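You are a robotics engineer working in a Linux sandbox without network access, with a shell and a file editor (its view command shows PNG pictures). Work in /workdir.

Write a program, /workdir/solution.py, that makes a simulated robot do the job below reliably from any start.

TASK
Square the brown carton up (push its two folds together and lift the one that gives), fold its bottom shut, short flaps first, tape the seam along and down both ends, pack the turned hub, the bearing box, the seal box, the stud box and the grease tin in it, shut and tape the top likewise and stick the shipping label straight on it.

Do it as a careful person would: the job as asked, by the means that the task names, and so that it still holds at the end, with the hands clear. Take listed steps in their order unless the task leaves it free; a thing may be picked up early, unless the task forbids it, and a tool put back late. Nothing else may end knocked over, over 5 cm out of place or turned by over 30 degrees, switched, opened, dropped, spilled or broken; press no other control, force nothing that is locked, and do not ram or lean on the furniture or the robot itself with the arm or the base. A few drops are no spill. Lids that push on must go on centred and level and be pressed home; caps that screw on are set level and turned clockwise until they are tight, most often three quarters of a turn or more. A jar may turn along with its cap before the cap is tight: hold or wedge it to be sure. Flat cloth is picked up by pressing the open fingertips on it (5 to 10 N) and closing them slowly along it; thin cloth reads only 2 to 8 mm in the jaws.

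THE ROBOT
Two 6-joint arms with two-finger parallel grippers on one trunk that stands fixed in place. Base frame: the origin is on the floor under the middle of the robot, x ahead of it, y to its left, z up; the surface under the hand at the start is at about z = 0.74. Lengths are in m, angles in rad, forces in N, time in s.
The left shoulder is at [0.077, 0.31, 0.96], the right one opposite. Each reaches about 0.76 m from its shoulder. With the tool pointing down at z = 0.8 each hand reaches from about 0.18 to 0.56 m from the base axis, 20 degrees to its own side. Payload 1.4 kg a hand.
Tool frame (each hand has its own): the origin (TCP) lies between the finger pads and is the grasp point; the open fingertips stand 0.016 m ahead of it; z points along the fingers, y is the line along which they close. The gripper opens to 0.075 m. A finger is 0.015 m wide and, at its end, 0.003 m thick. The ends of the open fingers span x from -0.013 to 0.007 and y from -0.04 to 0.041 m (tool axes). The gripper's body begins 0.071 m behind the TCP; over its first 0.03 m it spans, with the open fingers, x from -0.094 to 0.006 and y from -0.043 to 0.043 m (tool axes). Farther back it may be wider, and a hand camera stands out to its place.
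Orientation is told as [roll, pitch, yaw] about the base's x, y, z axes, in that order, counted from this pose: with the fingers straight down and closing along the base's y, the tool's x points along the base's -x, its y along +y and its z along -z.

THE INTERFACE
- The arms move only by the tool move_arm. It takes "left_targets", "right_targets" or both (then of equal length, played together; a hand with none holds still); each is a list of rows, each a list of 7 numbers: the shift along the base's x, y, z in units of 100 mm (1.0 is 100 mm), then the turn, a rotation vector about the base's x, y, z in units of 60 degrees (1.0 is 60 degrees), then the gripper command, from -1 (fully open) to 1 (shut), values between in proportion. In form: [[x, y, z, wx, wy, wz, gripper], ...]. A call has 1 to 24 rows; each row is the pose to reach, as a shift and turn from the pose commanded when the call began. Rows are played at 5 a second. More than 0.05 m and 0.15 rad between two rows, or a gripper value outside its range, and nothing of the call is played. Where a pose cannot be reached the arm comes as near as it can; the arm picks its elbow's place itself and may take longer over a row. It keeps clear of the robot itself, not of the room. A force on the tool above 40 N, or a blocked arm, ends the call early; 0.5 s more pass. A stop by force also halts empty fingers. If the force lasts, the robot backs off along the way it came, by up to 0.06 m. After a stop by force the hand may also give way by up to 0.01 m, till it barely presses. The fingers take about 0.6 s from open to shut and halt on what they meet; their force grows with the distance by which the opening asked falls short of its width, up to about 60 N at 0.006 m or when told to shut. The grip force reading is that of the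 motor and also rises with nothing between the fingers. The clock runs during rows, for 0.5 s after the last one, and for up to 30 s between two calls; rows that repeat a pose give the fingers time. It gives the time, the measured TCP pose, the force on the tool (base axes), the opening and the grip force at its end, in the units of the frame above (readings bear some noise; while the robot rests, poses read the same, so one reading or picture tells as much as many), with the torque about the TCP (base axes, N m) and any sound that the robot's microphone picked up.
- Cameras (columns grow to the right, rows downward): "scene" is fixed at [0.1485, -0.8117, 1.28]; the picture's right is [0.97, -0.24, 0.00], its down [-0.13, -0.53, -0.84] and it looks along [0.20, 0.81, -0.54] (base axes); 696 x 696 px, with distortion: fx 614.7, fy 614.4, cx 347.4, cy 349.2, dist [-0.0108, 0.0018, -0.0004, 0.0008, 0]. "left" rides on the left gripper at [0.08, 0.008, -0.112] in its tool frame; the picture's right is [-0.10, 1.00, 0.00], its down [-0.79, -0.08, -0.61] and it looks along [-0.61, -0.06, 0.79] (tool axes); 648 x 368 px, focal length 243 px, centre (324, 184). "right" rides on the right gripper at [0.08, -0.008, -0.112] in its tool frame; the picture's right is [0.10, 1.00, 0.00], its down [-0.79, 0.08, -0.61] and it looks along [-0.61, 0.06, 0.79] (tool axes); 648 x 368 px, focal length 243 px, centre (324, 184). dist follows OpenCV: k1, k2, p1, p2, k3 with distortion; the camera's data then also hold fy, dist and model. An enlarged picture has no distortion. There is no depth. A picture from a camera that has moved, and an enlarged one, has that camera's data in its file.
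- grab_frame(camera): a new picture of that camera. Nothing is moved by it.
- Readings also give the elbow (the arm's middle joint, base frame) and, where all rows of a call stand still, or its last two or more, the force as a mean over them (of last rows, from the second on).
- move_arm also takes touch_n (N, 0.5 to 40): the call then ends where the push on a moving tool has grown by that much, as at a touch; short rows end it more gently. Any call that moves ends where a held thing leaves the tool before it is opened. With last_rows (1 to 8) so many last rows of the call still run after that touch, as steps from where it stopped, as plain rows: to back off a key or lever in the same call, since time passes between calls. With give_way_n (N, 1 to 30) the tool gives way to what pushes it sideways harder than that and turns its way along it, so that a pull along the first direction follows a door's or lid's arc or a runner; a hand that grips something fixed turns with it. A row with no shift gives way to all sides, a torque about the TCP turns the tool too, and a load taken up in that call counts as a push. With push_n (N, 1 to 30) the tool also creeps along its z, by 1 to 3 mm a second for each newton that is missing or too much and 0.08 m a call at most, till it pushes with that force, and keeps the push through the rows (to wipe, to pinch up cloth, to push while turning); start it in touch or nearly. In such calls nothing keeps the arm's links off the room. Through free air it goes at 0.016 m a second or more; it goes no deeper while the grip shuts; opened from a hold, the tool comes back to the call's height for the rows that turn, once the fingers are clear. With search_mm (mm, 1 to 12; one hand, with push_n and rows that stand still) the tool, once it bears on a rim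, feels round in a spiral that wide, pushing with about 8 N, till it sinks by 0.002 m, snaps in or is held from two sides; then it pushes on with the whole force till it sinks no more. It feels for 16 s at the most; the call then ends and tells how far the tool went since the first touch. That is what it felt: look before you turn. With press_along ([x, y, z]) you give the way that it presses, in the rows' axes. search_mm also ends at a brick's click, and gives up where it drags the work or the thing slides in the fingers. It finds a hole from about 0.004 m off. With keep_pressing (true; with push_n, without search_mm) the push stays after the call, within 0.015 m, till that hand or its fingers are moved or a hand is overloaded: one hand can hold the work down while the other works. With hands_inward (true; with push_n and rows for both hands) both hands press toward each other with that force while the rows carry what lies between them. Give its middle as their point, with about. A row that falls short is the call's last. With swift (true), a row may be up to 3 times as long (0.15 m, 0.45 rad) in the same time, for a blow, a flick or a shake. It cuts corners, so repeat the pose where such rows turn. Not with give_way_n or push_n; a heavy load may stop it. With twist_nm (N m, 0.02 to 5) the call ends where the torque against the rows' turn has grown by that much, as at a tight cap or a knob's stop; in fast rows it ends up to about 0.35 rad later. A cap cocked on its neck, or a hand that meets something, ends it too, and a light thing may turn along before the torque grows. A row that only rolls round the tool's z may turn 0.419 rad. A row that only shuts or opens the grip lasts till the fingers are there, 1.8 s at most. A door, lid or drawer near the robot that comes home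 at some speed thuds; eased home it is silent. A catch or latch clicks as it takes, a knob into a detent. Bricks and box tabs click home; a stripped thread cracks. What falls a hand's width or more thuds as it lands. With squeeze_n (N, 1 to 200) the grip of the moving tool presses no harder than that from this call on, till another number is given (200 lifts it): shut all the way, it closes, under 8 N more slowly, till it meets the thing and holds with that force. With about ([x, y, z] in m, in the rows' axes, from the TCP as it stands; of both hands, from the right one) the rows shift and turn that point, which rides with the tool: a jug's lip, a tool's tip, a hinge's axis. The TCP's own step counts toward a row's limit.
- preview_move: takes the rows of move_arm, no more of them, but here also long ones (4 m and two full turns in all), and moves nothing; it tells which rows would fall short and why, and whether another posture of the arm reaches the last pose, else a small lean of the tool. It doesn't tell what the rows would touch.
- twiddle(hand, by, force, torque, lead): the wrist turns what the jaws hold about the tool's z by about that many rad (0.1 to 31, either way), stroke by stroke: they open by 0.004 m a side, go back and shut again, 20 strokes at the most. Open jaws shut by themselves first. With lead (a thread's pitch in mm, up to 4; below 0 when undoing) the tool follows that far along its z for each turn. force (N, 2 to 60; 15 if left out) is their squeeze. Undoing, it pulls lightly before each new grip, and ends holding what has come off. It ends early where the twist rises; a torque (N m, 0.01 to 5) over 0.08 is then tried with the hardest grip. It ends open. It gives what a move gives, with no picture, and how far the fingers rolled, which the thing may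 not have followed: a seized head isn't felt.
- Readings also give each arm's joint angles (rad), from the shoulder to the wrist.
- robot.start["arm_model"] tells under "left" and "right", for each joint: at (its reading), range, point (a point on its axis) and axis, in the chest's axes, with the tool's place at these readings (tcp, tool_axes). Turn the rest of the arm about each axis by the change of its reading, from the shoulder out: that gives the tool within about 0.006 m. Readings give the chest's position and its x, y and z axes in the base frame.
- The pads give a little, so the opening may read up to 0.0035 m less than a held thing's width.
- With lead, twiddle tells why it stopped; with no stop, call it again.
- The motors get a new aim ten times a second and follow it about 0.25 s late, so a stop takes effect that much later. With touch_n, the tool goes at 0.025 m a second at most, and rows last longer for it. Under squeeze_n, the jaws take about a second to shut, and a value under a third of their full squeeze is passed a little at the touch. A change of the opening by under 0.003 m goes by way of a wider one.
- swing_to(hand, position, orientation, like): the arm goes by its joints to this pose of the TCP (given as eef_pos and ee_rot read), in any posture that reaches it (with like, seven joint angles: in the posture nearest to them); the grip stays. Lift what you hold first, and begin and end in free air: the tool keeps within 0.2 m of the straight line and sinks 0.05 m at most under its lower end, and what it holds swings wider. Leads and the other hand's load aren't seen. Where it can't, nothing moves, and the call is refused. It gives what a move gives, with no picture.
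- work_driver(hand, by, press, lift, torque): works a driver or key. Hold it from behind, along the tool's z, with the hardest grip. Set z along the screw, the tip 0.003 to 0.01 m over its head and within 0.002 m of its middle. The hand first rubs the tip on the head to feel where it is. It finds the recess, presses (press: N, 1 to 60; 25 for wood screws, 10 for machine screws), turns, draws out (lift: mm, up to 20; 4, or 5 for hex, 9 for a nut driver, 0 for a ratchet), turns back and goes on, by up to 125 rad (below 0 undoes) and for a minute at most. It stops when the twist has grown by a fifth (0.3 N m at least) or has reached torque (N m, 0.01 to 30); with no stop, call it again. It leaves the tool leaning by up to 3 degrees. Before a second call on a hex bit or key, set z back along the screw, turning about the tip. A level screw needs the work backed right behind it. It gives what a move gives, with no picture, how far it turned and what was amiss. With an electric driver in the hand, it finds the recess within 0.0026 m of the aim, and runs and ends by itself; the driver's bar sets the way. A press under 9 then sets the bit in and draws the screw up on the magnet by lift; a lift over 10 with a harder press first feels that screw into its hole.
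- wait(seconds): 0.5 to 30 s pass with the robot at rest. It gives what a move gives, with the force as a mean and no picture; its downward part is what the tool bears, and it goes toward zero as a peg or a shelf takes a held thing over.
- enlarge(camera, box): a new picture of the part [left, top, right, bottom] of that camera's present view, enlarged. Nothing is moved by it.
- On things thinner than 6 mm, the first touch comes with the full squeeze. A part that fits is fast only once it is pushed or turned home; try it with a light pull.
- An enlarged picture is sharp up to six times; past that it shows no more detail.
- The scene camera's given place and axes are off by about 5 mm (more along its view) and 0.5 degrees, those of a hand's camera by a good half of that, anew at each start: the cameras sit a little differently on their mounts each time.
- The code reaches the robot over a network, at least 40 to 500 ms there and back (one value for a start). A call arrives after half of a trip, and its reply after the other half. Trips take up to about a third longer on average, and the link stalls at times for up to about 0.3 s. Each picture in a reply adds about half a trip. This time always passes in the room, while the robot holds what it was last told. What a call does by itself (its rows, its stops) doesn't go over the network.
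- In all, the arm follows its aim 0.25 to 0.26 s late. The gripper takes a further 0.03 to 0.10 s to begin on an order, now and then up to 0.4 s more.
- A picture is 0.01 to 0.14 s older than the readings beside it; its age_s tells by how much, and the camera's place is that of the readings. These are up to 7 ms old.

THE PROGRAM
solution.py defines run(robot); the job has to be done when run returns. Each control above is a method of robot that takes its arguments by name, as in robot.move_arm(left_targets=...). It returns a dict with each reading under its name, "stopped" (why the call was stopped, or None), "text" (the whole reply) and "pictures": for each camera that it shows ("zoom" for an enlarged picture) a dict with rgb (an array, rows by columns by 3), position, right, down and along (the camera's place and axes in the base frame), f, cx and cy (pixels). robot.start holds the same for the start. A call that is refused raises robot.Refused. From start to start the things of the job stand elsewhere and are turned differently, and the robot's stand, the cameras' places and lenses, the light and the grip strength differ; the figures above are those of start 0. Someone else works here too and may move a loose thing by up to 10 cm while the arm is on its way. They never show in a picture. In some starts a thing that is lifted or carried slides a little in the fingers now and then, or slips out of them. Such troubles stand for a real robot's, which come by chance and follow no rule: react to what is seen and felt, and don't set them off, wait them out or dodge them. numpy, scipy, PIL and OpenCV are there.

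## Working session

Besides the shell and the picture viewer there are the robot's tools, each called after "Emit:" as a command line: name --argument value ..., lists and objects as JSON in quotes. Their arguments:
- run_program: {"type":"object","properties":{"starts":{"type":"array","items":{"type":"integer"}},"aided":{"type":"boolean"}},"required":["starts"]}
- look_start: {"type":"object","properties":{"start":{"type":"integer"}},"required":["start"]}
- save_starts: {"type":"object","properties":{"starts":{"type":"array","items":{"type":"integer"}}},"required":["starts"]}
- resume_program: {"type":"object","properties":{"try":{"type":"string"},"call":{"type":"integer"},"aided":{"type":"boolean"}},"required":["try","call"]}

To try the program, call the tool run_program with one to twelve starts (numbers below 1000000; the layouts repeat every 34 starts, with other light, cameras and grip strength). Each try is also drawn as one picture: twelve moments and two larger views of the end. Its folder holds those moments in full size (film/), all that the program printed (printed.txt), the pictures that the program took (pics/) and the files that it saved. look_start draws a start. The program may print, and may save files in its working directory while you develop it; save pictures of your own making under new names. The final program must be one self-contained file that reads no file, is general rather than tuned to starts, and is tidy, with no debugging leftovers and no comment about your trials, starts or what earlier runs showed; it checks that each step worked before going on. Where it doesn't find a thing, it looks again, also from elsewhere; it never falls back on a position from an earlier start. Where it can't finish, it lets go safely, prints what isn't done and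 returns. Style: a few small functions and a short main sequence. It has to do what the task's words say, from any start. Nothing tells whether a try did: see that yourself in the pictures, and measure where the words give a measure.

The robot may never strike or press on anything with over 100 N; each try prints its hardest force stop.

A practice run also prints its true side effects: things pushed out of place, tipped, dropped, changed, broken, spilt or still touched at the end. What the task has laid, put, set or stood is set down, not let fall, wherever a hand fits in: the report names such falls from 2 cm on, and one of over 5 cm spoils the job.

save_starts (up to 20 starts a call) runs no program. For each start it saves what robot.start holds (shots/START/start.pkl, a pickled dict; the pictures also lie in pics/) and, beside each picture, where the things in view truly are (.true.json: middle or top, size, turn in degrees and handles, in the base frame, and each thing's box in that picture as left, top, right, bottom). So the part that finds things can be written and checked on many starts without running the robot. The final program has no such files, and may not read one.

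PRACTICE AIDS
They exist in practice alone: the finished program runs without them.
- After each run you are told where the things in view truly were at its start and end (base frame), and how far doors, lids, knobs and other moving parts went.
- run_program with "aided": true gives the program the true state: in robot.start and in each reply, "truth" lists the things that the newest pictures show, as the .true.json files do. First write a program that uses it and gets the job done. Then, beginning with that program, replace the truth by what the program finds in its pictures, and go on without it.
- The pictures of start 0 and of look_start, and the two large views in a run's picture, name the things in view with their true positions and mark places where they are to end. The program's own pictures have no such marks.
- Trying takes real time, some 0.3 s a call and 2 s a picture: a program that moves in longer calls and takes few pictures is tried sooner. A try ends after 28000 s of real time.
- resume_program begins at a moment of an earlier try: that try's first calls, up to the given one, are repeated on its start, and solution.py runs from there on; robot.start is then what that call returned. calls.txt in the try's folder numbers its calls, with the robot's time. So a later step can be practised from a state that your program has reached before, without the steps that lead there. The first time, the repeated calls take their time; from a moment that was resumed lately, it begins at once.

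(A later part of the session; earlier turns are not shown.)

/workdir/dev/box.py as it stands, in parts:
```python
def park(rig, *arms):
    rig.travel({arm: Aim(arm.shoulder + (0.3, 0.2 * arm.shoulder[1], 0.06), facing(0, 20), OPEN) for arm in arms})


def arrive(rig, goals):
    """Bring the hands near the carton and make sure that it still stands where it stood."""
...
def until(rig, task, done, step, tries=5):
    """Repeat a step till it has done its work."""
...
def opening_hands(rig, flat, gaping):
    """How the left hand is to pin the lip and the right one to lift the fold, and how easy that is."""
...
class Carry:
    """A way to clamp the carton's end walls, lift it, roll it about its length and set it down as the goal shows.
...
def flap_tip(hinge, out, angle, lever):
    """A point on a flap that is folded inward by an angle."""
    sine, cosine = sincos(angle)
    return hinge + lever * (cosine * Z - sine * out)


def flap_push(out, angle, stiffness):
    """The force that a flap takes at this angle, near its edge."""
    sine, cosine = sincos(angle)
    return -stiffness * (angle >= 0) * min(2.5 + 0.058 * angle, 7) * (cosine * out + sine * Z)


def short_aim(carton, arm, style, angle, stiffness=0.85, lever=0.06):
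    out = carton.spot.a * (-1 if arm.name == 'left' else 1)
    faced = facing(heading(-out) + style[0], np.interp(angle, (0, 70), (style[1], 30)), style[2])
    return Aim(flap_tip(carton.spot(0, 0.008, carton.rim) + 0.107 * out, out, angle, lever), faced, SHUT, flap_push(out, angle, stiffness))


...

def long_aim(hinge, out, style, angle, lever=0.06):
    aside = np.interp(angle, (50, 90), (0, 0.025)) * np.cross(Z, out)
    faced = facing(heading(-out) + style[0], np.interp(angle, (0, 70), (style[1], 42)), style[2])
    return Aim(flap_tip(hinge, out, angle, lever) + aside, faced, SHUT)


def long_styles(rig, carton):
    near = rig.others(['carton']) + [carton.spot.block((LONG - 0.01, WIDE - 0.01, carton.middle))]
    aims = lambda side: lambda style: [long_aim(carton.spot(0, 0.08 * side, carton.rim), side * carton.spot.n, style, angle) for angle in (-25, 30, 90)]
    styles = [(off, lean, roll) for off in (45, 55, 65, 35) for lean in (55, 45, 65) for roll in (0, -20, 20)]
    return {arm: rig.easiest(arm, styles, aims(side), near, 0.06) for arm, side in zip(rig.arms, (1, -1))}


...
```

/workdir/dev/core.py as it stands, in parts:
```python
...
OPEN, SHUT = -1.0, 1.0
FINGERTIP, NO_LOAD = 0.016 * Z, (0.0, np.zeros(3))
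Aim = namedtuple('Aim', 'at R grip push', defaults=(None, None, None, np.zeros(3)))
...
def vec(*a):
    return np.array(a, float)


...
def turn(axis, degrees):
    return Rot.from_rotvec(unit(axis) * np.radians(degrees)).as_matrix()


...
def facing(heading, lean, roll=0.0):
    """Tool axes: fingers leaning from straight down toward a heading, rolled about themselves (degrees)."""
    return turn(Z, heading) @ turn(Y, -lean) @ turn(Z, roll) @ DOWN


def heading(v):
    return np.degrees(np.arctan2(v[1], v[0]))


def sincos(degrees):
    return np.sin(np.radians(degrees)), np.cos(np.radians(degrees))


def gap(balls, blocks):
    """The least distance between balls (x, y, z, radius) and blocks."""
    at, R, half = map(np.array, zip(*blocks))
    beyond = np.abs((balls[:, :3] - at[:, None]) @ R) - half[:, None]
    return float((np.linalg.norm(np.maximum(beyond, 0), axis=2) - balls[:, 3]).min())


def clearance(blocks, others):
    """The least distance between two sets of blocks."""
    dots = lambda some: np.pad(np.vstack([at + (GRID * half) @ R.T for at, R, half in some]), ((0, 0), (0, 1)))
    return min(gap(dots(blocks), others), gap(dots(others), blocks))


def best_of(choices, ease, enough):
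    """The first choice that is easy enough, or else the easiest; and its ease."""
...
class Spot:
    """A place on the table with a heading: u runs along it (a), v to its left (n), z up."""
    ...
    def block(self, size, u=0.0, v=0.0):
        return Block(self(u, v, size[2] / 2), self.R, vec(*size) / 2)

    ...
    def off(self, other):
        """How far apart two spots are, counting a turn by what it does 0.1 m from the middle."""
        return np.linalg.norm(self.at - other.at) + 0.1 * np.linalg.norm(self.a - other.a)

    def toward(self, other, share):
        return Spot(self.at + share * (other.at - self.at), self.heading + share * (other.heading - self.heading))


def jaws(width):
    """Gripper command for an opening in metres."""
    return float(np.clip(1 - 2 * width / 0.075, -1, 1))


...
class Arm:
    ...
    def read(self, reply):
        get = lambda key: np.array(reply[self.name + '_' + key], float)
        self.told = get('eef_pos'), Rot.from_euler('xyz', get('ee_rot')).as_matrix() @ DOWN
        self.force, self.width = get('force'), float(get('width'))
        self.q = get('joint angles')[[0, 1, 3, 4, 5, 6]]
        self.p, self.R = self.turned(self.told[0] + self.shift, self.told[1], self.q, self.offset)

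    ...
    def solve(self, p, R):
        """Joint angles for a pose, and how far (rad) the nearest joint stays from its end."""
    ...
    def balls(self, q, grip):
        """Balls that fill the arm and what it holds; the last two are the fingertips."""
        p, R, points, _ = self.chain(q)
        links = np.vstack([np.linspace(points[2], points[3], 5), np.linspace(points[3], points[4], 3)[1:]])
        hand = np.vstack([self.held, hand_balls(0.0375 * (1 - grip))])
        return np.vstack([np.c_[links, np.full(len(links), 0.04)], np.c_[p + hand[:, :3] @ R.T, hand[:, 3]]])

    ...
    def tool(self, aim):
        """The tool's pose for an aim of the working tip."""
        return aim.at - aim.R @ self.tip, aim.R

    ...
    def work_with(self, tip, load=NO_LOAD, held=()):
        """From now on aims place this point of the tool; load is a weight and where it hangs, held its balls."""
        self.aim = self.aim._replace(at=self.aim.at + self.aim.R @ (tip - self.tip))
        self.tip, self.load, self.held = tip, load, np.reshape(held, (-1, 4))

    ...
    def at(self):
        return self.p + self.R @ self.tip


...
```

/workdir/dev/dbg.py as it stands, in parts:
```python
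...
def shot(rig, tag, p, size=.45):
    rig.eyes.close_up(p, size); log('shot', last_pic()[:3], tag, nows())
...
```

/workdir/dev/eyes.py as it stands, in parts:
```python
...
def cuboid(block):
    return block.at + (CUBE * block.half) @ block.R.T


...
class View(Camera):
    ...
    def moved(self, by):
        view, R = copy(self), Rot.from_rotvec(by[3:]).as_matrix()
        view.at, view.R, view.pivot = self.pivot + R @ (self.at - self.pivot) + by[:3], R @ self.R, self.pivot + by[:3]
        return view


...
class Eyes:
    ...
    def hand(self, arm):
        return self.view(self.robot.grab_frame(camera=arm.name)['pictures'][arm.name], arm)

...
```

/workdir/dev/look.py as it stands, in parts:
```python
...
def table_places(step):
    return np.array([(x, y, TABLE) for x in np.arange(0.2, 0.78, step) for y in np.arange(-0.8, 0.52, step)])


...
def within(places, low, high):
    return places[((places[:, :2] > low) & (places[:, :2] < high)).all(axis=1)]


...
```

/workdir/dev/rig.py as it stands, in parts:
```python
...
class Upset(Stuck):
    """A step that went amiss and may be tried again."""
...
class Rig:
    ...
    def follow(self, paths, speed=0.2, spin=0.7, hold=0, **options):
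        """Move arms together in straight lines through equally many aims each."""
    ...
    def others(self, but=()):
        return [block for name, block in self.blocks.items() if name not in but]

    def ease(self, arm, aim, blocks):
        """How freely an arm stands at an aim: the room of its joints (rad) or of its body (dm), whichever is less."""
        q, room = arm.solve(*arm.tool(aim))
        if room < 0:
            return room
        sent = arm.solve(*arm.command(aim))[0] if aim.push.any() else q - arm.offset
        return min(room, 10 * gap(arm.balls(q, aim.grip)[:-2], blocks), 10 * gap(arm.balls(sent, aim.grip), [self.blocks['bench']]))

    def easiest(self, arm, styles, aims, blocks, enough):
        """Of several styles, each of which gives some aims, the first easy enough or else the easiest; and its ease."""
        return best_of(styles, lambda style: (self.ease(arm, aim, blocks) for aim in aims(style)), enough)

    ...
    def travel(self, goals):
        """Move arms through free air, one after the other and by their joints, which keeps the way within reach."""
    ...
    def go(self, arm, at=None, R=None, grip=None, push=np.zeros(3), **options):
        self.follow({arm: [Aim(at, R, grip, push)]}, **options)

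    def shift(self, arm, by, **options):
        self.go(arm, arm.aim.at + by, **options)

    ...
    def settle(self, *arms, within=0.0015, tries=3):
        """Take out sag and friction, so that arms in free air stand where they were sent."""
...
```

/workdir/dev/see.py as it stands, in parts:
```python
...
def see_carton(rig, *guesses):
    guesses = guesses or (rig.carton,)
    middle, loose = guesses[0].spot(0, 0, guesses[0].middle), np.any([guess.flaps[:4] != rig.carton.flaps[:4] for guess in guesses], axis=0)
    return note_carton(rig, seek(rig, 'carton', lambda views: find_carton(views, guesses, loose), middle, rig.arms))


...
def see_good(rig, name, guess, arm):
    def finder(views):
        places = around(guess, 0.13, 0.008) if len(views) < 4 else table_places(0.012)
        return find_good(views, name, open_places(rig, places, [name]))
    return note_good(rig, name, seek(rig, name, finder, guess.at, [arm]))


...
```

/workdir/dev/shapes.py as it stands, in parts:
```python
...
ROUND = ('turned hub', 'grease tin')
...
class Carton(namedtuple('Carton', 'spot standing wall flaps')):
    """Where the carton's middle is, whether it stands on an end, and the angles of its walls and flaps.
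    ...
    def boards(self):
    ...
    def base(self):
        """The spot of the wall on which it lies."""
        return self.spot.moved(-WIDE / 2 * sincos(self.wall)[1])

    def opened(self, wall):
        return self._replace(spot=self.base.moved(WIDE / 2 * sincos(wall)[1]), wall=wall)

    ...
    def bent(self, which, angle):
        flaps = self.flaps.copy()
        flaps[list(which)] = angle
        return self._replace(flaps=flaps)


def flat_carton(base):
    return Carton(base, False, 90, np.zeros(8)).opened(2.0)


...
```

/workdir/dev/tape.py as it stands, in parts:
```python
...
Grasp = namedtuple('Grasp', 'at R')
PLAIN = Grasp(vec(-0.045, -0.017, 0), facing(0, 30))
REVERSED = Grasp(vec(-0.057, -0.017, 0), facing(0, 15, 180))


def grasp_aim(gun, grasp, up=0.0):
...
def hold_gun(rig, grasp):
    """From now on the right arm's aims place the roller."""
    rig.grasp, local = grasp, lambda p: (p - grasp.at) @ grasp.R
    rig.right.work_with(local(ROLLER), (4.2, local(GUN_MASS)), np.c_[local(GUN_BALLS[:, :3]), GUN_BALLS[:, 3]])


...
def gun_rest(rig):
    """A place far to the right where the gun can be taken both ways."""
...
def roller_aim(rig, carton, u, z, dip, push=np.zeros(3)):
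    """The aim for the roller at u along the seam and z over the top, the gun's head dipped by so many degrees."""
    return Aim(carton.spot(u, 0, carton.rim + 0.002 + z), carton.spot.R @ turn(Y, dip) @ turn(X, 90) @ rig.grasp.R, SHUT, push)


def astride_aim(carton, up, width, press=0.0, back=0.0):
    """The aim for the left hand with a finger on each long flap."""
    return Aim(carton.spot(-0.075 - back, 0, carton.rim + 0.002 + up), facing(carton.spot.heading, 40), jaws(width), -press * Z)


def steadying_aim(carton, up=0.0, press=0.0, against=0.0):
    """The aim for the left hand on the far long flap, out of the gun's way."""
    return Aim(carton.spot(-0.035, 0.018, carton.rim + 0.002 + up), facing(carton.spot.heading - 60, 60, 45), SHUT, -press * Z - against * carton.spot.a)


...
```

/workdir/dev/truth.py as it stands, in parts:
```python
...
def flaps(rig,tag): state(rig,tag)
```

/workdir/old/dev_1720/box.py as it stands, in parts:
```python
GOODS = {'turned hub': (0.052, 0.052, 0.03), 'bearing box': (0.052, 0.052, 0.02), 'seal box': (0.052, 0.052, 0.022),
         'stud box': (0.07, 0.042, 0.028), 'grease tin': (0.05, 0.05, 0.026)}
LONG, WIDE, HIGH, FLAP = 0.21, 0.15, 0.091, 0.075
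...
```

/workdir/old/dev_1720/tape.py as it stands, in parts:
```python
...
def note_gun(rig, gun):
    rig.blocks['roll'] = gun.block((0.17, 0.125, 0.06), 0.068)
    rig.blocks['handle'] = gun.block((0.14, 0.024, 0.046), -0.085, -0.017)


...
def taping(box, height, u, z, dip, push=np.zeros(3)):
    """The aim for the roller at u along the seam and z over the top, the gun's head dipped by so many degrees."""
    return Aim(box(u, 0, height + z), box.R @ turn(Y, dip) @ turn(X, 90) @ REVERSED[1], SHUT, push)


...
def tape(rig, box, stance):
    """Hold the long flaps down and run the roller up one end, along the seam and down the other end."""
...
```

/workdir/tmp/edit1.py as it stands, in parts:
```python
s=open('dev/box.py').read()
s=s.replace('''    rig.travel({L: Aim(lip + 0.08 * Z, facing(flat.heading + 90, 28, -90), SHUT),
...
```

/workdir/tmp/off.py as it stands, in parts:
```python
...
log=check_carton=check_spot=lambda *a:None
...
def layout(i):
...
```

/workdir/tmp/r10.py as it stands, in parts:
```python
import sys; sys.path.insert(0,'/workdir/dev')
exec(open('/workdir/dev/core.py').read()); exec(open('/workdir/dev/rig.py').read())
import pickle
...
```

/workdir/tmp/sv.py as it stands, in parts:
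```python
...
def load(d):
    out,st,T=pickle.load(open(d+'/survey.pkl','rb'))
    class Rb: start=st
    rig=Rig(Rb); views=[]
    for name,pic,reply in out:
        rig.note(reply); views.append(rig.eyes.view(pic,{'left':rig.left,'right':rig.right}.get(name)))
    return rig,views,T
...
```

View /workdir/tmp/m1.png

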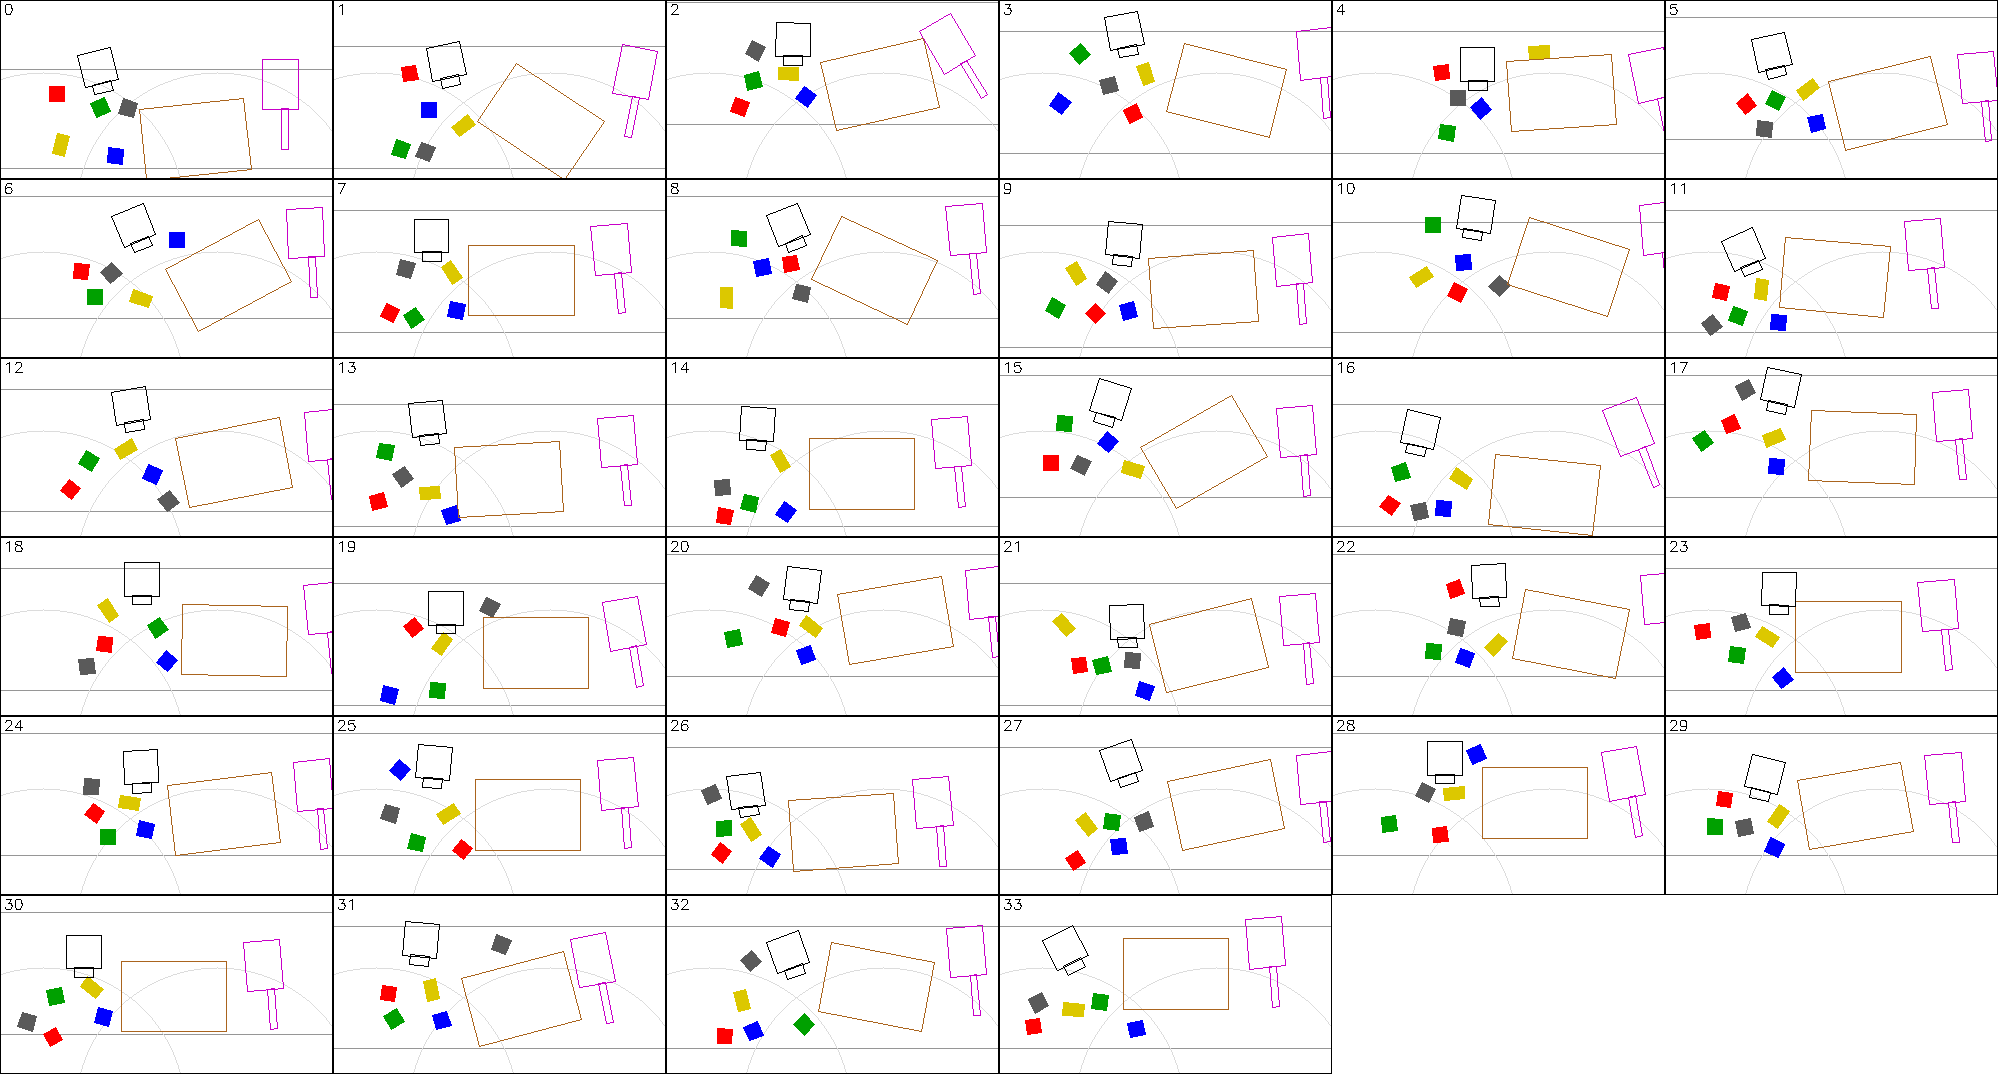

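```bash
cd /workdir; python3 - <<'E'
s=open('dev/rig.py').read()
s=s.replace('''    def ease(self, arm, aim, blocks):
        """How freely an arm stands at an aim: the room of its joints (rad) or of its body (dm), whichever is less."""''','''    def ease(self, arm, aim, blocks):
        """How freely an arm stands at an aim: the room of its joints (rad) or of its body (dm), whichever is less."""''')
open('dev/rig.py','w').write(s)
s=open('dev/box.py').read()
a=s.index("def flap_push"); b=s.index("def long_aim")
s=s[:a]+'''def short_aim(carton, arm, style, angle, effort=0.85, lever=0.06):
    """The aim for a fingertip on a short flap at an angle; it pushes inward, or outward if the effort is negative."""
    out, (sine, cosine) = carton.spot.a * (-1 if arm.name == 'left' else 1), sincos(angle)
    force = effort * (angle * effort >= 0) * min(2.5 + 0.058 * abs(angle), 7)
    faced = facing(heading(-out) + style[0], np.interp(angle, (0, 70), (style[1], 30)) if effort >= 0 else 30, style[2])
    return Aim(flap_tip(carton.spot(0, 0.008, carton.rim) + 0.107 * out, out, angle, lever), faced, SHUT, -force * (cosine * out + sine * Z))


def short_styles(rig, carton, poses=((-25,), (30,), (70,), (140,))):
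    near = rig.others(['carton']) + [carton.spot.block((LONG - 0.01, WIDE - 0.01, carton.rim - 0.05))]
    return {arm: rig.easiest(arm, [(off, lean, roll) for off in offs for lean in (55, 45, 35) for roll in (0, -20, 20)],
                             lambda style: [short_aim(carton, arm, style, *pose) for pose in poses], near, 0.06)
            for arm, offs in zip(rig.arms, ((0, 10, 20), (0, -10, -20, -30, -40)))}


def work_short(rig, start, ready, bend, dwell, leave, outcomes):
    """Bend both short flaps at once, so that the pushes cancel, and keep them bent for a while."""
    styles = short_styles(rig, rig.carton, [ready] + bend[::2])
    log('fold', list(styles.values()))  # DEV
    aims = lambda pose: {arm: short_aim(rig.carton, arm, style, *pose) for arm, (style, _) in styles.items()}
    both = lambda poses, **how: rig.follow({arm: [aims(pose)[arm] for pose in poses] for arm in rig.arms}, **how)
    arrive(rig, aims(start))
    both([ready], speed=0.12)
    rig.settle(*rig.arms)
    both(bend, speed=0.06, spin=0.3, hold=1)
    rig.robot.wait(seconds=dwell)
    shot(rig, 'max', rig.carton.spot(0, 0, .1))  # DEV
    both(leave, speed=0.1)
    see_carton(rig, *(rig.carton.bent((1, 3), angle) for angle in outcomes))


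def fold_short(rig):
    """The short flaps spring back, so they are folded well past level."""
    first = min(rig.carton.flaps[1], rig.carton.flaps[3], 0)
    work_short(rig, (first - 15, 0, 0.11), (first - 25,), [(angle,) for angle in (*np.arange(first, 55, 15), 60, 80, 100, 120, 140)],
               6, [(120, 0), (90, 0), (60, 0), (30, 0), (15, 0, 0.1)], (88, 60, 20))


def spread_short(rig):
    """Bend the short flaps outward, so that a hand fits in."""
    first, idle = max(rig.carton.flaps[1], rig.carton.flaps[3], 0), -1e-3
    work_short(rig, (first + 20, idle, 0.11), (first + 30, idle), [(angle, -0.6) for angle in np.linspace(first, -80, 6)],
               2, [(-50, idle), (-20, idle), (10, idle), (10, idle, 0.11)], (-35, -10))


'''+s[b:]
open('dev/box.py','w').write(s)
E
cat > dev/goods.py <<'E'


Berth = namedtuple('Berth', 'u v z lean tilt')
BERTHS = {'bearing box': Berth(0.07, 0, 0.006, -20, 0), 'seal box': Berth(-0.07, 0, 0.006, 30, 0),
          'stud box': Berth(0, 0.032, 0.006, 0, 12), 'turned hub': Berth(0, -0.032, 0.003, 0, -8),
          'grease tin': Berth(0, 0.002, 0.034, 0, 0)}
WEIGHTS = {'bearing box': 1.0, 'seal box': 0.4, 'stud box': 1.0, 'turned hub': 2.0, 'grease tin': 0.6}
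LEANS = (0, 20, 35, 46)


def girth(name):
    return 0.037 if name == 'turned hub' else GOODS[name][1]


def grip_aim(name, spot, lean, up=0.0, slack=0.023):
    """The aim for a hand round a good; the jaws close across the spot's heading."""
    faced = facing(spot.heading, lean)
    return Aim(spot(0, 0, up + (0.028 if name == 'turned hub' else 0.02)) + faced @ FINGERTIP, faced, jaws(girth(name) + slack))


def holds(name, spot, skews=(0,)):
    """The spot with all headings at which a hand can close on the good."""
    ways = range(0, 360, 20 if name in ROUND else 180 if name == 'stud box' else 90)
    return [spot.moved(degrees=way + skew) for skew in (skews[:1] if name in ROUND else skews) for way in ways]


def handy(rig, arm, name, spots, lean):
    """Of these spots, the first at which an arm can easily hold a good; and that ease."""
    near, loose = rig.others([name]), rig.others([name, 'table'])

    def eases(spot):
        low = grip_aim(name, spot, lean)
        yield from (rig.ease(arm, aim, near) for aim in (low, grip_aim(name, spot, lean, 0.07)))
        yield 10 * gap(arm.balls(arm.solve(*arm.tool(low))[0], low.grip)[-2:], loose)
    return best_of(spots, eases, 0.1)


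def taking(rig, arm, name, leans):
    """The easiest hold and lean with which an arm can take a good where it stands; and that ease."""
    def eases(way):
        yield handy(rig, arm, name, [way[0]], way[1])[1] - 0.002 * way[2]
    ways = [(spot, lean, abs(skew)) for skew in (0, 15, -15) for lean in leans for spot in holds(name, rig.goods[name], (skew,))]
    (spot, lean, _), ease = best_of(ways, eases, 0.1)
    return spot, lean, ease


def free_spots(rig, name, favoured, taboo=()):
    """Places for a good, well apart from all else, the nearest to a favoured one first."""
    places = within(table_places(0.025), rig.low + 0.045, rig.high - 0.045)
    blocks = rig.others((name, 'table', 'leaflet')) + list(taboo)
    places = [at for at in places if at[1] > -0.2 and gap(np.r_[at, 0.06][None], blocks) > 0]
    return [Spot(at, 0) for at in sorted(places, key=lambda at: np.linalg.norm(at[:2] - favoured))]


def take_good(rig, arm, name, spot, lean):
    before = rig.goods[name]
    rig.travel({arm: grip_aim(name, spot, lean, 0.07)})
    now = see_good(rig, name, before, arm)
    spot = min(holds(name, now if name not in ROUND else Spot(now.at, spot.heading), (0, 15, -15)), key=spot.off)
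    if np.linalg.norm(now.at - before.at) > 0.02:
        raise Upset(f'the {name} has been moved')
    for up in (0.03, 0.0):
        rig.follow({arm: [grip_aim(name, spot, lean, up)]}, speed=0.1)
        rig.settle(arm, within=0.002)
    rig.go(arm, grip=SHUT, hold=3)
    log('grip', name, arm.width)  # DEV
    if abs(arm.width + 0.002 - girth(name)) > 0.006:
        raise Upset(f'the {name} is not in the hand')
    arm.work_with(FINGERTIP, (WEIGHTS[name], np.zeros(3)), (0, 0, 0.005, 0.035))
    del rig.blocks[name]
    rig.shift(arm, 0.07 * Z, speed=0.12)


def put_good(rig, arm, aim, over):
    """Lower the held good by aims that are given for a height and a slack of the jaws, and let it go."""
    shut = lambda up: aim(up, 0)._replace(grip=SHUT)
    for up in (over, 0.012):
        rig.follow({arm: [shut(up)]}, speed=0.1)
        rig.settle(arm, within=0.002)
    rig.follow({arm: [shut(-0.003)]}, speed=0.04, hold=1)
    log('down', (arm.at - shut(0).at) * 1000)  # DEV
    arm.work_with(FINGERTIP)
    rig.follow({arm: [aim(0, 0)._replace(grip=SHUT)]})
    rig.follow({arm: [aim(0, 0.013)]}, hold=2)
    rig.follow({arm: [aim(0.035, 0.013), aim(over + 0.03, 0.013)]}, speed=0.1)


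def move_good(rig, arm, name, targets):
    """Have an arm take a good to the first of some spots that it reaches well."""
    def eases(lean):
        yield taking(rig, arm, name, [lean])[2]
        yield handy(rig, arm, name, places, lean)[1]
    places = [spot for target in targets for spot in holds(name, target)]
    lean, ease = best_of(LEANS, eases, 0.1)
    log('move', arm.name, name, lean, round(ease, 2))  # DEV
    place = handy(rig, arm, name, places, lean)[0]
    take_good(rig, arm, name, *taking(rig, arm, name, [lean])[:2])
    rig.travel({arm: grip_aim(name, place, lean, 0.07)._replace(grip=SHUT)})
    put_good(rig, arm, lambda up, slack: grip_aim(name, place, lean, up, slack), 0.04)
    see_good(rig, name, place, arm)


def relay_spots(rig, arm, name, leans):
    """A few spots at which an arm could take a good with ease."""
    spots = []
    for free in free_spots(rig, name, (rig.low[0] + 0.08, 0.02))[:40]:
        way = heading(free.at - arm.shoulder)
        found = [handy(rig, arm, name, [free.moved(degrees=way + by) for by in (0, 30, -30, 60, -60, 90, -90)], lean) for lean in leans]
        spots += [spot for spot, ease in found if ease > 0.06][:1]
        if len(spots) > 5:
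            break
    return spots


def hand_over(rig, arm, name, leans):
    """Tells whether an arm can take a good with one of these leans; if not, the good is moved to where it can."""
    if taking(rig, arm, name, leans)[2] > 0.05:
        return True
    mover = max(rig.arms, key=lambda mover: taking(rig, mover, name, LEANS)[2])
    park(rig, rig.arms[mover is rig.left])
    move_good(rig, mover, name, relay_spots(rig, arm, name, leans))
    park(rig, mover)
    return False


def berth_aim(carton, name, up, slack):
    u, v, z, lean, tilt = BERTHS[name]
    spot, tilted = carton.spot.moved(u, v, 180), turn(carton.spot.a, tilt)
    aim = grip_aim(name, spot, lean, 0, slack)
    rise = z + up + abs(sincos(tilt)[0]) * GOODS[name][1] / 2
    return Aim(spot(0, 0, rise) + tilted @ (aim.at - spot.at), tilted @ aim.R, aim.grip)


def pack_good(rig, name):
    R, lean = rig.right, BERTHS[name].lean
    if hand_over(rig, R, name, [lean]):
        take_good(rig, R, name, *taking(rig, R, name, [lean])[:2])
        rig.travel({R: berth_aim(rig.carton, name, 0.19 - BERTHS[name].z, 0)._replace(grip=SHUT)})
        carton = see_carton(rig)
        put_good(rig, R, lambda up, slack: berth_aim(carton, name, up, slack), 0.15 - BERTHS[name].z)
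        del rig.goods[name]
        rig.eyes.hand(R)  # DEV


def pack(rig):
    for name in BERTHS:
        until(rig, f'pack the {name}', lambda: name not in rig.goods, lambda: pack_good(rig, name), 6)


def stow(rig, zones):
    """Put the goods out of the zones in which the carton is to be worked, and within reach of the left hand."""
    L = rig.left

    def step(name):
        if hand_over(rig, L, name, LEANS):
            move_good(rig, L, name, free_spots(rig, name, (0.36, 0.2), zones))

    def clear(name):
        return clearance([rig.blocks[name]], zones) > 0.002 and np.linalg.norm((rig.goods[name].at - L.shoulder)[:2]) < 0.665

    for name in sorted(GOODS, key=lambda name: rig.goods[name].at[0]):
        until(rig, f'move the {name} aside', lambda: clear(name), lambda: step(name))
E
cat > dev/plan.py <<'E'


SEALED = np.repeat([0.0, 90.0], 4)


def near_spots(x, y, way, ways):
    """Spots round a favoured one, the nearest first."""
    spots = [Spot((x + dx, y + dy), way + by) for dx in np.arange(-0.04, 0.101, 0.02) for dy in np.arange(-0.16, 0.121, 0.02) for by in ways]
    return sorted(spots, key=Spot((x, y), way).off)


def room(rig, carton):
    """How far (dm) a carton stays from the things that remain in their places."""
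    return 10 * clearance(carton.boards(), rig.others(('table', 'carton', *GOODS)))


def footing(rig, spot):
    """How far (dm) a standing carton stays from the table's near edge."""
    return 10 * (cuboid(spot.block((LONG, WIDE, HIGH)))[:, 0].min() - rig.low[0])


def both_ends_up(spot):
    return Carton(spot, True, 90, np.zeros(8)), Carton(spot, True, 90, SEALED)


def opening_station(rig):
    def eases(spot):
        yield 10 * (min(spot(0.018, -0.132)[0], spot(0.28, -0.03)[0]) - rig.low[0]) - 0.04
        yield from (room(rig, flat_carton(spot.moved(0, v)).opened(wall)) - 0.05 for wall, v in ((138, 0.02), (90, 0.02), (2, 0)))
        yield from (opening_hands(rig, spot.moved(0, v), gaping)[2] for gaping, v in ((True, 0.008), (False, 0)))
        tube = flat_carton(spot.moved(0, 0.015)).opened(90)
        yield Carry(rig, tube, both_ends_up(rig.folding)[0], 90, 0.025).ease
    return best_of(near_spots(max(rig.low[0] + 0.15, 0.43), -0.17, -90, (0, -10, 10, -20, -30)), eases, 0.07)


def folding_station(rig):
    """Where the short flaps are folded and the goods are packed."""
    def eases(spot):
        upturned, upright = both_ends_up(spot)
        yield footing(rig, spot) - 0.15
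        yield room(rig, upright.bent((1, 3), -80)) - 0.2
        yield from (rig.ease(rig.right, berth_aim(upright, name, up, 0), rig.others(['carton', 'table'])) for name in BERTHS for up in (0, 0.17))
        for carton, first in ((upright, -60), (upturned, -25)):
            yield from (ease for _, ease in short_styles(rig, carton, ((first,), (30,), (70,), (140,))).values())
        yield from (Carry(rig, *ends).ease for ends in ((both_ends_up(rig.taping)[0], upright, 180, 0.025), (upright, both_ends_up(rig.taping)[1])))
    return best_of(near_spots(max(rig.low[0] + 0.13, 0.41), -0.17, -85, (0, -10, 10, -20)), eases, 0.06)


def taping_station(rig):
    """Where the long flaps are folded and taped."""
    L, R = rig.arms

    def eases(spot):
        yield footing(rig, spot) - 0.08
        yield room(rig, both_ends_up(spot)[1]) - 0.2
        for carton in both_ends_up(spot)[::-1]:
            near = rig.others(['carton', 'roll', 'handle'])
            yield from (rig.ease(L, aim, near) for aim in (steadying_aim(carton, 0, 15, 3), astride_aim(carton, 0, 0.03, 16)))
            hold_gun(rig, REVERSED)
            rolling = [rig.ease(R, roller_aim(rig, carton, *pose), near) for pose in ROLLER_WAY]
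            R.work_with(FINGERTIP)
            yield from rolling
            yield from (ease for _, ease in long_styles(rig, carton).values())
        yield from (Carry(rig, carton, carton).ease for carton in both_ends_up(spot))
    return best_of(near_spots(max(rig.low[0] + 0.12, 0.4), -0.2, -50, (0, -8, 8, -16)), eases, 0.06)


def plan_stations(rig):
    """Choose where to work on the carton; gives the zones that have to be free of goods."""
    things = rig.blocks
    rig.blocks = {name: block for name, block in things.items() if name not in GOODS}
    rig.taping, c = taping_station(rig)
    rig.folding, b = folding_station(rig)
    rig.opening, a = opening_station(rig)
    log('plan', *('%.2f,%.2f,%.0f e%.2f |' % (*s.at[:2], s.heading, e) for s, e in ((rig.opening, a), (rig.folding, b), (rig.taping, c))))  # DEV
    rig.blocks = things
    dragged = [rig.carton.base.toward(rig.opening, share).block((0.39, 0.27, 0.1), 0.075) for share in (0.3, 0.6, 1)]
    return dragged + [rig.opening.block((0.38, 0.32, 0.1), 0, -0.01), rig.folding.block((0.4, 0.24, 0.1)), rig.taping.block((0.36, 0.22, 0.1))]
E
python3 - <<'E'
s=open('/workdir/dev/tape.py').read()
s=s.replace("REVERSED = Grasp(vec(-0.057, -0.017, 0), facing(0, 15, 180))\n","REVERSED = Grasp(vec(-0.057, -0.017, 0), facing(0, 15, 180))\nROLLER_WAY = ((0.165, -0.05, 90), (0.1, 0.016, 90), (0, 0.012, 85), (-0.075, 0.012, 40), (-0.125, -0.055, 32), (-0.175, -0.02, 70))\n")
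open('/workdir/dev/tape.py','w').write(s)
E
cat > tmp/p2.py <<'E'
import os; os.environ['PARTS']='box tape goods plan'
exec(open('tmp/off.py').read())
import multiprocessing as mp
def one(i):
    global log
    out=[]; log=lambda *a: out.append(' '.join(map(str,a)))
    rig=layout(i); t=time.time()
    rig.rest=gun_rest(rig); note_gun(rig,rig.rest); out.clear()
    zones=plan_stations(rig)
    pickle.dump(([(s.at,s.heading) for s in (rig.rest,rig.opening,rig.folding,rig.taping)],[tuple(z) for z in zones]),open('tmp/plan_%d.pkl'%i,'wb'))
    return '%d edge %.2f %s %.0fs'%(i,rig.low[0],' '.join(out),time.time()-t)
if __name__=='__main__':
    ids=list(map(int,sys.argv[1:])) or range(34)
    with mp.Pool(2) as p:
        for r in p.imap(one,ids): print(r,flush=True)
E
OMP_NUM_THREADS=1 timeout 550 python3 tmp/p2.py 0 7 2 22 4 25
```

```text
0 edge 0.22 plan 0.41,-0.17,-90 e0.05 | 0.37,-0.25,-75 e-0.17 | 0.40,-0.16,-58 e-0.00 | 30s
7 edge 0.27 plan 0.43,-0.17,-90 e0.07 | 0.49,-0.15,-75 e-0.16 | 0.44,-0.16,-50 e0.06 | 33s
2 edge 0.37 plan 0.52,-0.17,-100 e-0.05 | 0.48,-0.17,-75 e-0.18 | 0.51,-0.08,-42 e-0.09 | 12s
22 edge 0.32 plan 0.45,-0.31,-110 e-0.04 | 0.45,-0.17,-85 e-0.11 | 0.46,-0.18,-42 e0.04 | 17s
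4 edge 0.27 plan 0.43,-0.17,-90 e-0.05 | 0.39,-0.23,-85 e-0.16 | 0.44,-0.22,-42 e0.04 | 25s
25 edge 0.32 plan 0.47,-0.17,-90 e0.07 | 0.45,-0.17,-75 e-0.15 | 0.48,-0.14,-42 e0.06 | 19s
```

```bash
cd /workdir; cat > tmp/p3.py <<'E'
import os; os.environ['PARTS']='box tape goods plan'
exec(open('tmp/off.py').read())
_b=best_of
def show(fn,rig,spots):
    global best_of
    depth=[0]
    def spy(choices,ease,enough):
        if depth[0]: return _b(choices,ease,enough)
        depth[0]=1
        for s in spots: print(fn.__name__[:4],s.at[:2],s.heading,' '.join('%.2f'%v for v in ease(s)))
        return spots[0],0
    best_of=spy; fn(rig); best_of=_b
for i in map(int,sys.argv[1:]):
    rig=layout(i); note_gun(rig,gun_rest(rig)); e=rig.low[0]
    for k in GOODS: rig.blocks.pop(k,None)
    S=[Spot(a,h) for a,h in pickle.load(open('tmp/plan_%d.pkl'%i,'rb'))[0]]
    rig.opening,rig.folding,rig.taping=Spot((max(e+.15,.43),-.17),-90),Spot((max(e+.13,.41),-.17),-85),Spot((max(e+.12,.4),-.2),-50)
    show(taping_station,rig,[rig.taping,S[3]]); show(folding_station,rig,[rig.folding,S[2]]); show(opening_station,rig,[rig.opening,S[1]])
E
python3 tmp/p3.py 7 0 2
```

```text
tapi [ 0.4 -0.2] -50.0 -0.03 0.88 0.58 0.39 0.31 0.58 0.65 0.34 -0.01 0.43 0.06 0.06 0.47 0.60 0.50 0.58 0.88 0.58 0.46 0.70 0.06 0.06 0.13 0.15
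tapi [ 0.44 -0.16] -50.0 0.37 1.13 0.42 0.72 0.31 0.71 0.76 0.50 0.12 0.57 0.06 0.06 0.16 0.90 0.62 0.71 1.02 0.71 0.59 0.82 0.06 0.06 0.12 0.15
fold [ 0.41 -0.17] -85.0 0.41 0.62 0.82 0.26 0.87 0.51 0.86 0.52 0.71 0.13 0.78 0.18 0.06 0.06 0.06 0.06 -0.18 0.15
fold [ 0.49 -0.15] -75.0 1.05 0.22 0.63 0.13 0.64 0.18 0.66 0.37 0.48 -0.12 0.57 -0.09 0.06 0.06 0.03 0.06 -0.16 0.15
open [ 0.43 -0.17] -90.0 0.24 0.16 1.09 1.13 0.08 0.08 0.15
open [ 0.43 -0.17] -90.0 0.24 0.16 1.10 1.13 0.08 0.08 0.15
tapi [ 0.4 -0.2] -50.0 0.47 0.23 0.34 0.39 -0.23 0.18 0.65 0.34 -0.01 0.43 0.06 0.06 0.39 0.60 -0.23 0.19 0.88 0.58 0.46 0.70 0.06 0.06 0.10 0.10
tapi [ 0.4  -0.16] -58.0 0.53 0.29 0.08 0.59 0.05 0.40 0.61 0.58 -0.00 0.61 0.06 0.06 0.06 0.80 0.05 0.40 0.90 0.58 0.40 0.78 0.06 0.06 0.15 0.15
fold [ 0.41 -0.17] -85.0 0.91 0.35 0.82 0.26 0.87 0.51 0.86 0.52 0.71 0.13 0.78 0.18 0.06 0.06 0.06 0.06 -0.21 0.05
fold [ 0.37 -0.25] -75.0 0.35 0.63 0.47 0.47 0.46 0.37 0.53 0.53 0.53 0.21 0.53 0.27 0.06 0.06 -0.15 0.06 -0.18 0.12
open [ 0.43 -0.17] -90.0 0.74 -0.05 -0.05 0.13 0.08 0.08 0.15
open [ 0.41 -0.17] -90.0 0.54 0.09 0.14 0.34 0.05 0.08 0.15
tapi [ 0.49 -0.2 ] -50.0 -0.13 0.84 -0.48 0.92 0.31 0.64 0.88 0.45 0.26 0.54 0.06 0.06 -0.59 0.73 0.57 0.64 0.88 0.66 0.52 0.80 0.06 0.06 0.10 0.10
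tapi [ 0.51 -0.08] -42.0 0.04 -0.09 0.36 1.12 0.31 0.78 0.65 0.72 0.26 0.61 0.06 0.06 0.02 1.15 0.69 0.78 1.02 0.90 0.75 1.02 0.06 0.06 0.10 0.10
fold [ 0.5  -0.17] -85.0 0.31 0.02 0.58 0.03 0.63 0.25 0.73 0.33 0.45 -0.18 0.53 -0.19 -0.15 0.06 -0.35 0.06 -0.08 0.05
fold [ 0.48 -0.17] -75.0 -0.05 0.35 0.60 0.20 0.60 0.22 0.63 0.42 0.54 -0.04 0.63 0.01 0.06 0.06 -0.18 0.06 -0.09 0.12
open [ 0.52 -0.17] -90.0 0.14 -0.05 0.11 0.15 -0.23 -0.18 0.15
open [ 0.52 -0.17] -100.0 0.13 -0.05 0.25 0.28 0.08 0.08 0.15
```

```bash
cd /workdir; cat > tmp/p4.py <<'E'
import os; os.environ['PARTS']='box tape goods plan'
exec(open('tmp/off.py').read())
for i in map(int,sys.argv[1:]):
    rig=layout(i); note_gun(rig,gun_rest(rig)); e=rig.low[0]; L,R=rig.arms
    for k in GOODS: rig.blocks.pop(k,None)
    S1,S2=Spot((max(e+.13,.41),-.17),-85),Spot((max(e+.12,.4),-.2),-50)
    for a,b in ((S2,S1),(S1,S1),(S2,S2),(S2.toward(S1,.5),)*2):
      for roll in (180,-180):
        w=Carry(rig,both_ends_up(a)[0],both_ends_up(b)[1],roll,.025)
        print(i,a.heading,b.heading,roll,list(w.styles.values()),'%.2f'%w.ease,[' '.join('%.2f/%.2f'%(arm.solve(*arm.tool(w.aim(arm,st,s)))[1],rig.ease(arm,w.aim(arm,st,s),rig.others(['carton']))) for s in (0,.5,.83,1)) for arm,st in w.styles.items()][0])
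E
python3 tmp/p4.py 7 2
```

```text
7 -50.0 -85.0 180 [(0, 75, 90), (82.5, 50, -45)] -0.18 -0.07/-0.07 0.42/0.37 0.20/0.03 0.16/-0.09
7 -50.0 -85.0 -180 [(0, 55, -100), (82.5, 50, -45)] -0.36 -0.22/-0.22 0.98/0.89 -0.16/-0.16 -0.23/-0.23
7 -85.0 -85.0 180 [(0, 88, 60), (80.0, 60, -45)] -0.16 -0.05/-0.05 0.16/0.15 -0.06/-0.06 -0.08/-0.08
7 -85.0 -85.0 -180 [(0, 75, -110), (80.0, 60, -45)] -0.30 -0.15/-0.15 0.52/0.39 -0.14/-0.14 -0.21/-0.21
7 -50.0 -50.0 180 [(0, 65, 100), (85.0, 50, -45)] -0.27 -0.15/-0.15 0.79/0.55 -0.05/-0.05 -0.11/-0.11
7 -50.0 -50.0 -180 [(0, 65, -90), (85.0, 50, -45)] -0.23 -0.10/-0.10 0.77/0.52 -0.04/-0.04 -0.09/-0.09
7 -67.5 -67.5 180 [(0, 55, 90), (82.5, 50, -45)] -0.25 -0.12/-0.12 0.93/0.89 0.17/0.17 0.11/-0.09
7 -67.5 -67.5 -180 [(0, 55, -100), (82.5, 50, -45)] -0.33 -0.17/-0.17 0.98/0.89 -0.01/-0.01 -0.08/-0.08
2 -50.0 -85.0 180 [(0, 88, 60), (67.5, 70, -45)] -0.08 0.06/0.06 0.18/0.15 -0.06/-0.06 -0.07/-0.07
2 -50.0 -85.0 -180 [(0, 55, -100), (67.5, 70, -45)] -0.10 0.02/0.02 0.99/0.89 0.07/0.07 0.00/0.00
2 -85.0 -85.0 180 [(0, 88, 60), (80.0, 60, 0)] -0.08 0.21/0.21 0.43/0.15 -0.06/-0.06 -0.07/-0.07
2 -85.0 -85.0 -180 [(0, 88, -110), (80.0, 60, 0)] -0.03 0.11/0.07 0.43/0.10 0.08/0.08 0.03/-0.01
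2 -50.0 -50.0 180 [(0, 55, 100), (70.0, 70, -45)] -0.11 0.01/-0.06 1.19/0.98 0.42/0.28 0.36/0.01
2 -50.0 -50.0 -180 [(0, 55, -90), (70.0, 70, -45)] -0.09 0.25/0.25 1.19/0.97 0.17/-0.09 0.13/-0.08
2 -67.5 -67.5 180 [(0, 55, 90), (67.5, 60, -45)] -0.09 0.03/0.03 1.12/0.89 0.18/0.08 0.18/-0.09
2 -67.5 -67.5 -180 [(0, 75, -110), (67.5, 60, -45)] -0.16 0.02/0.02 0.68/0.39 0.02/0.02 -0.04/-0.04
```

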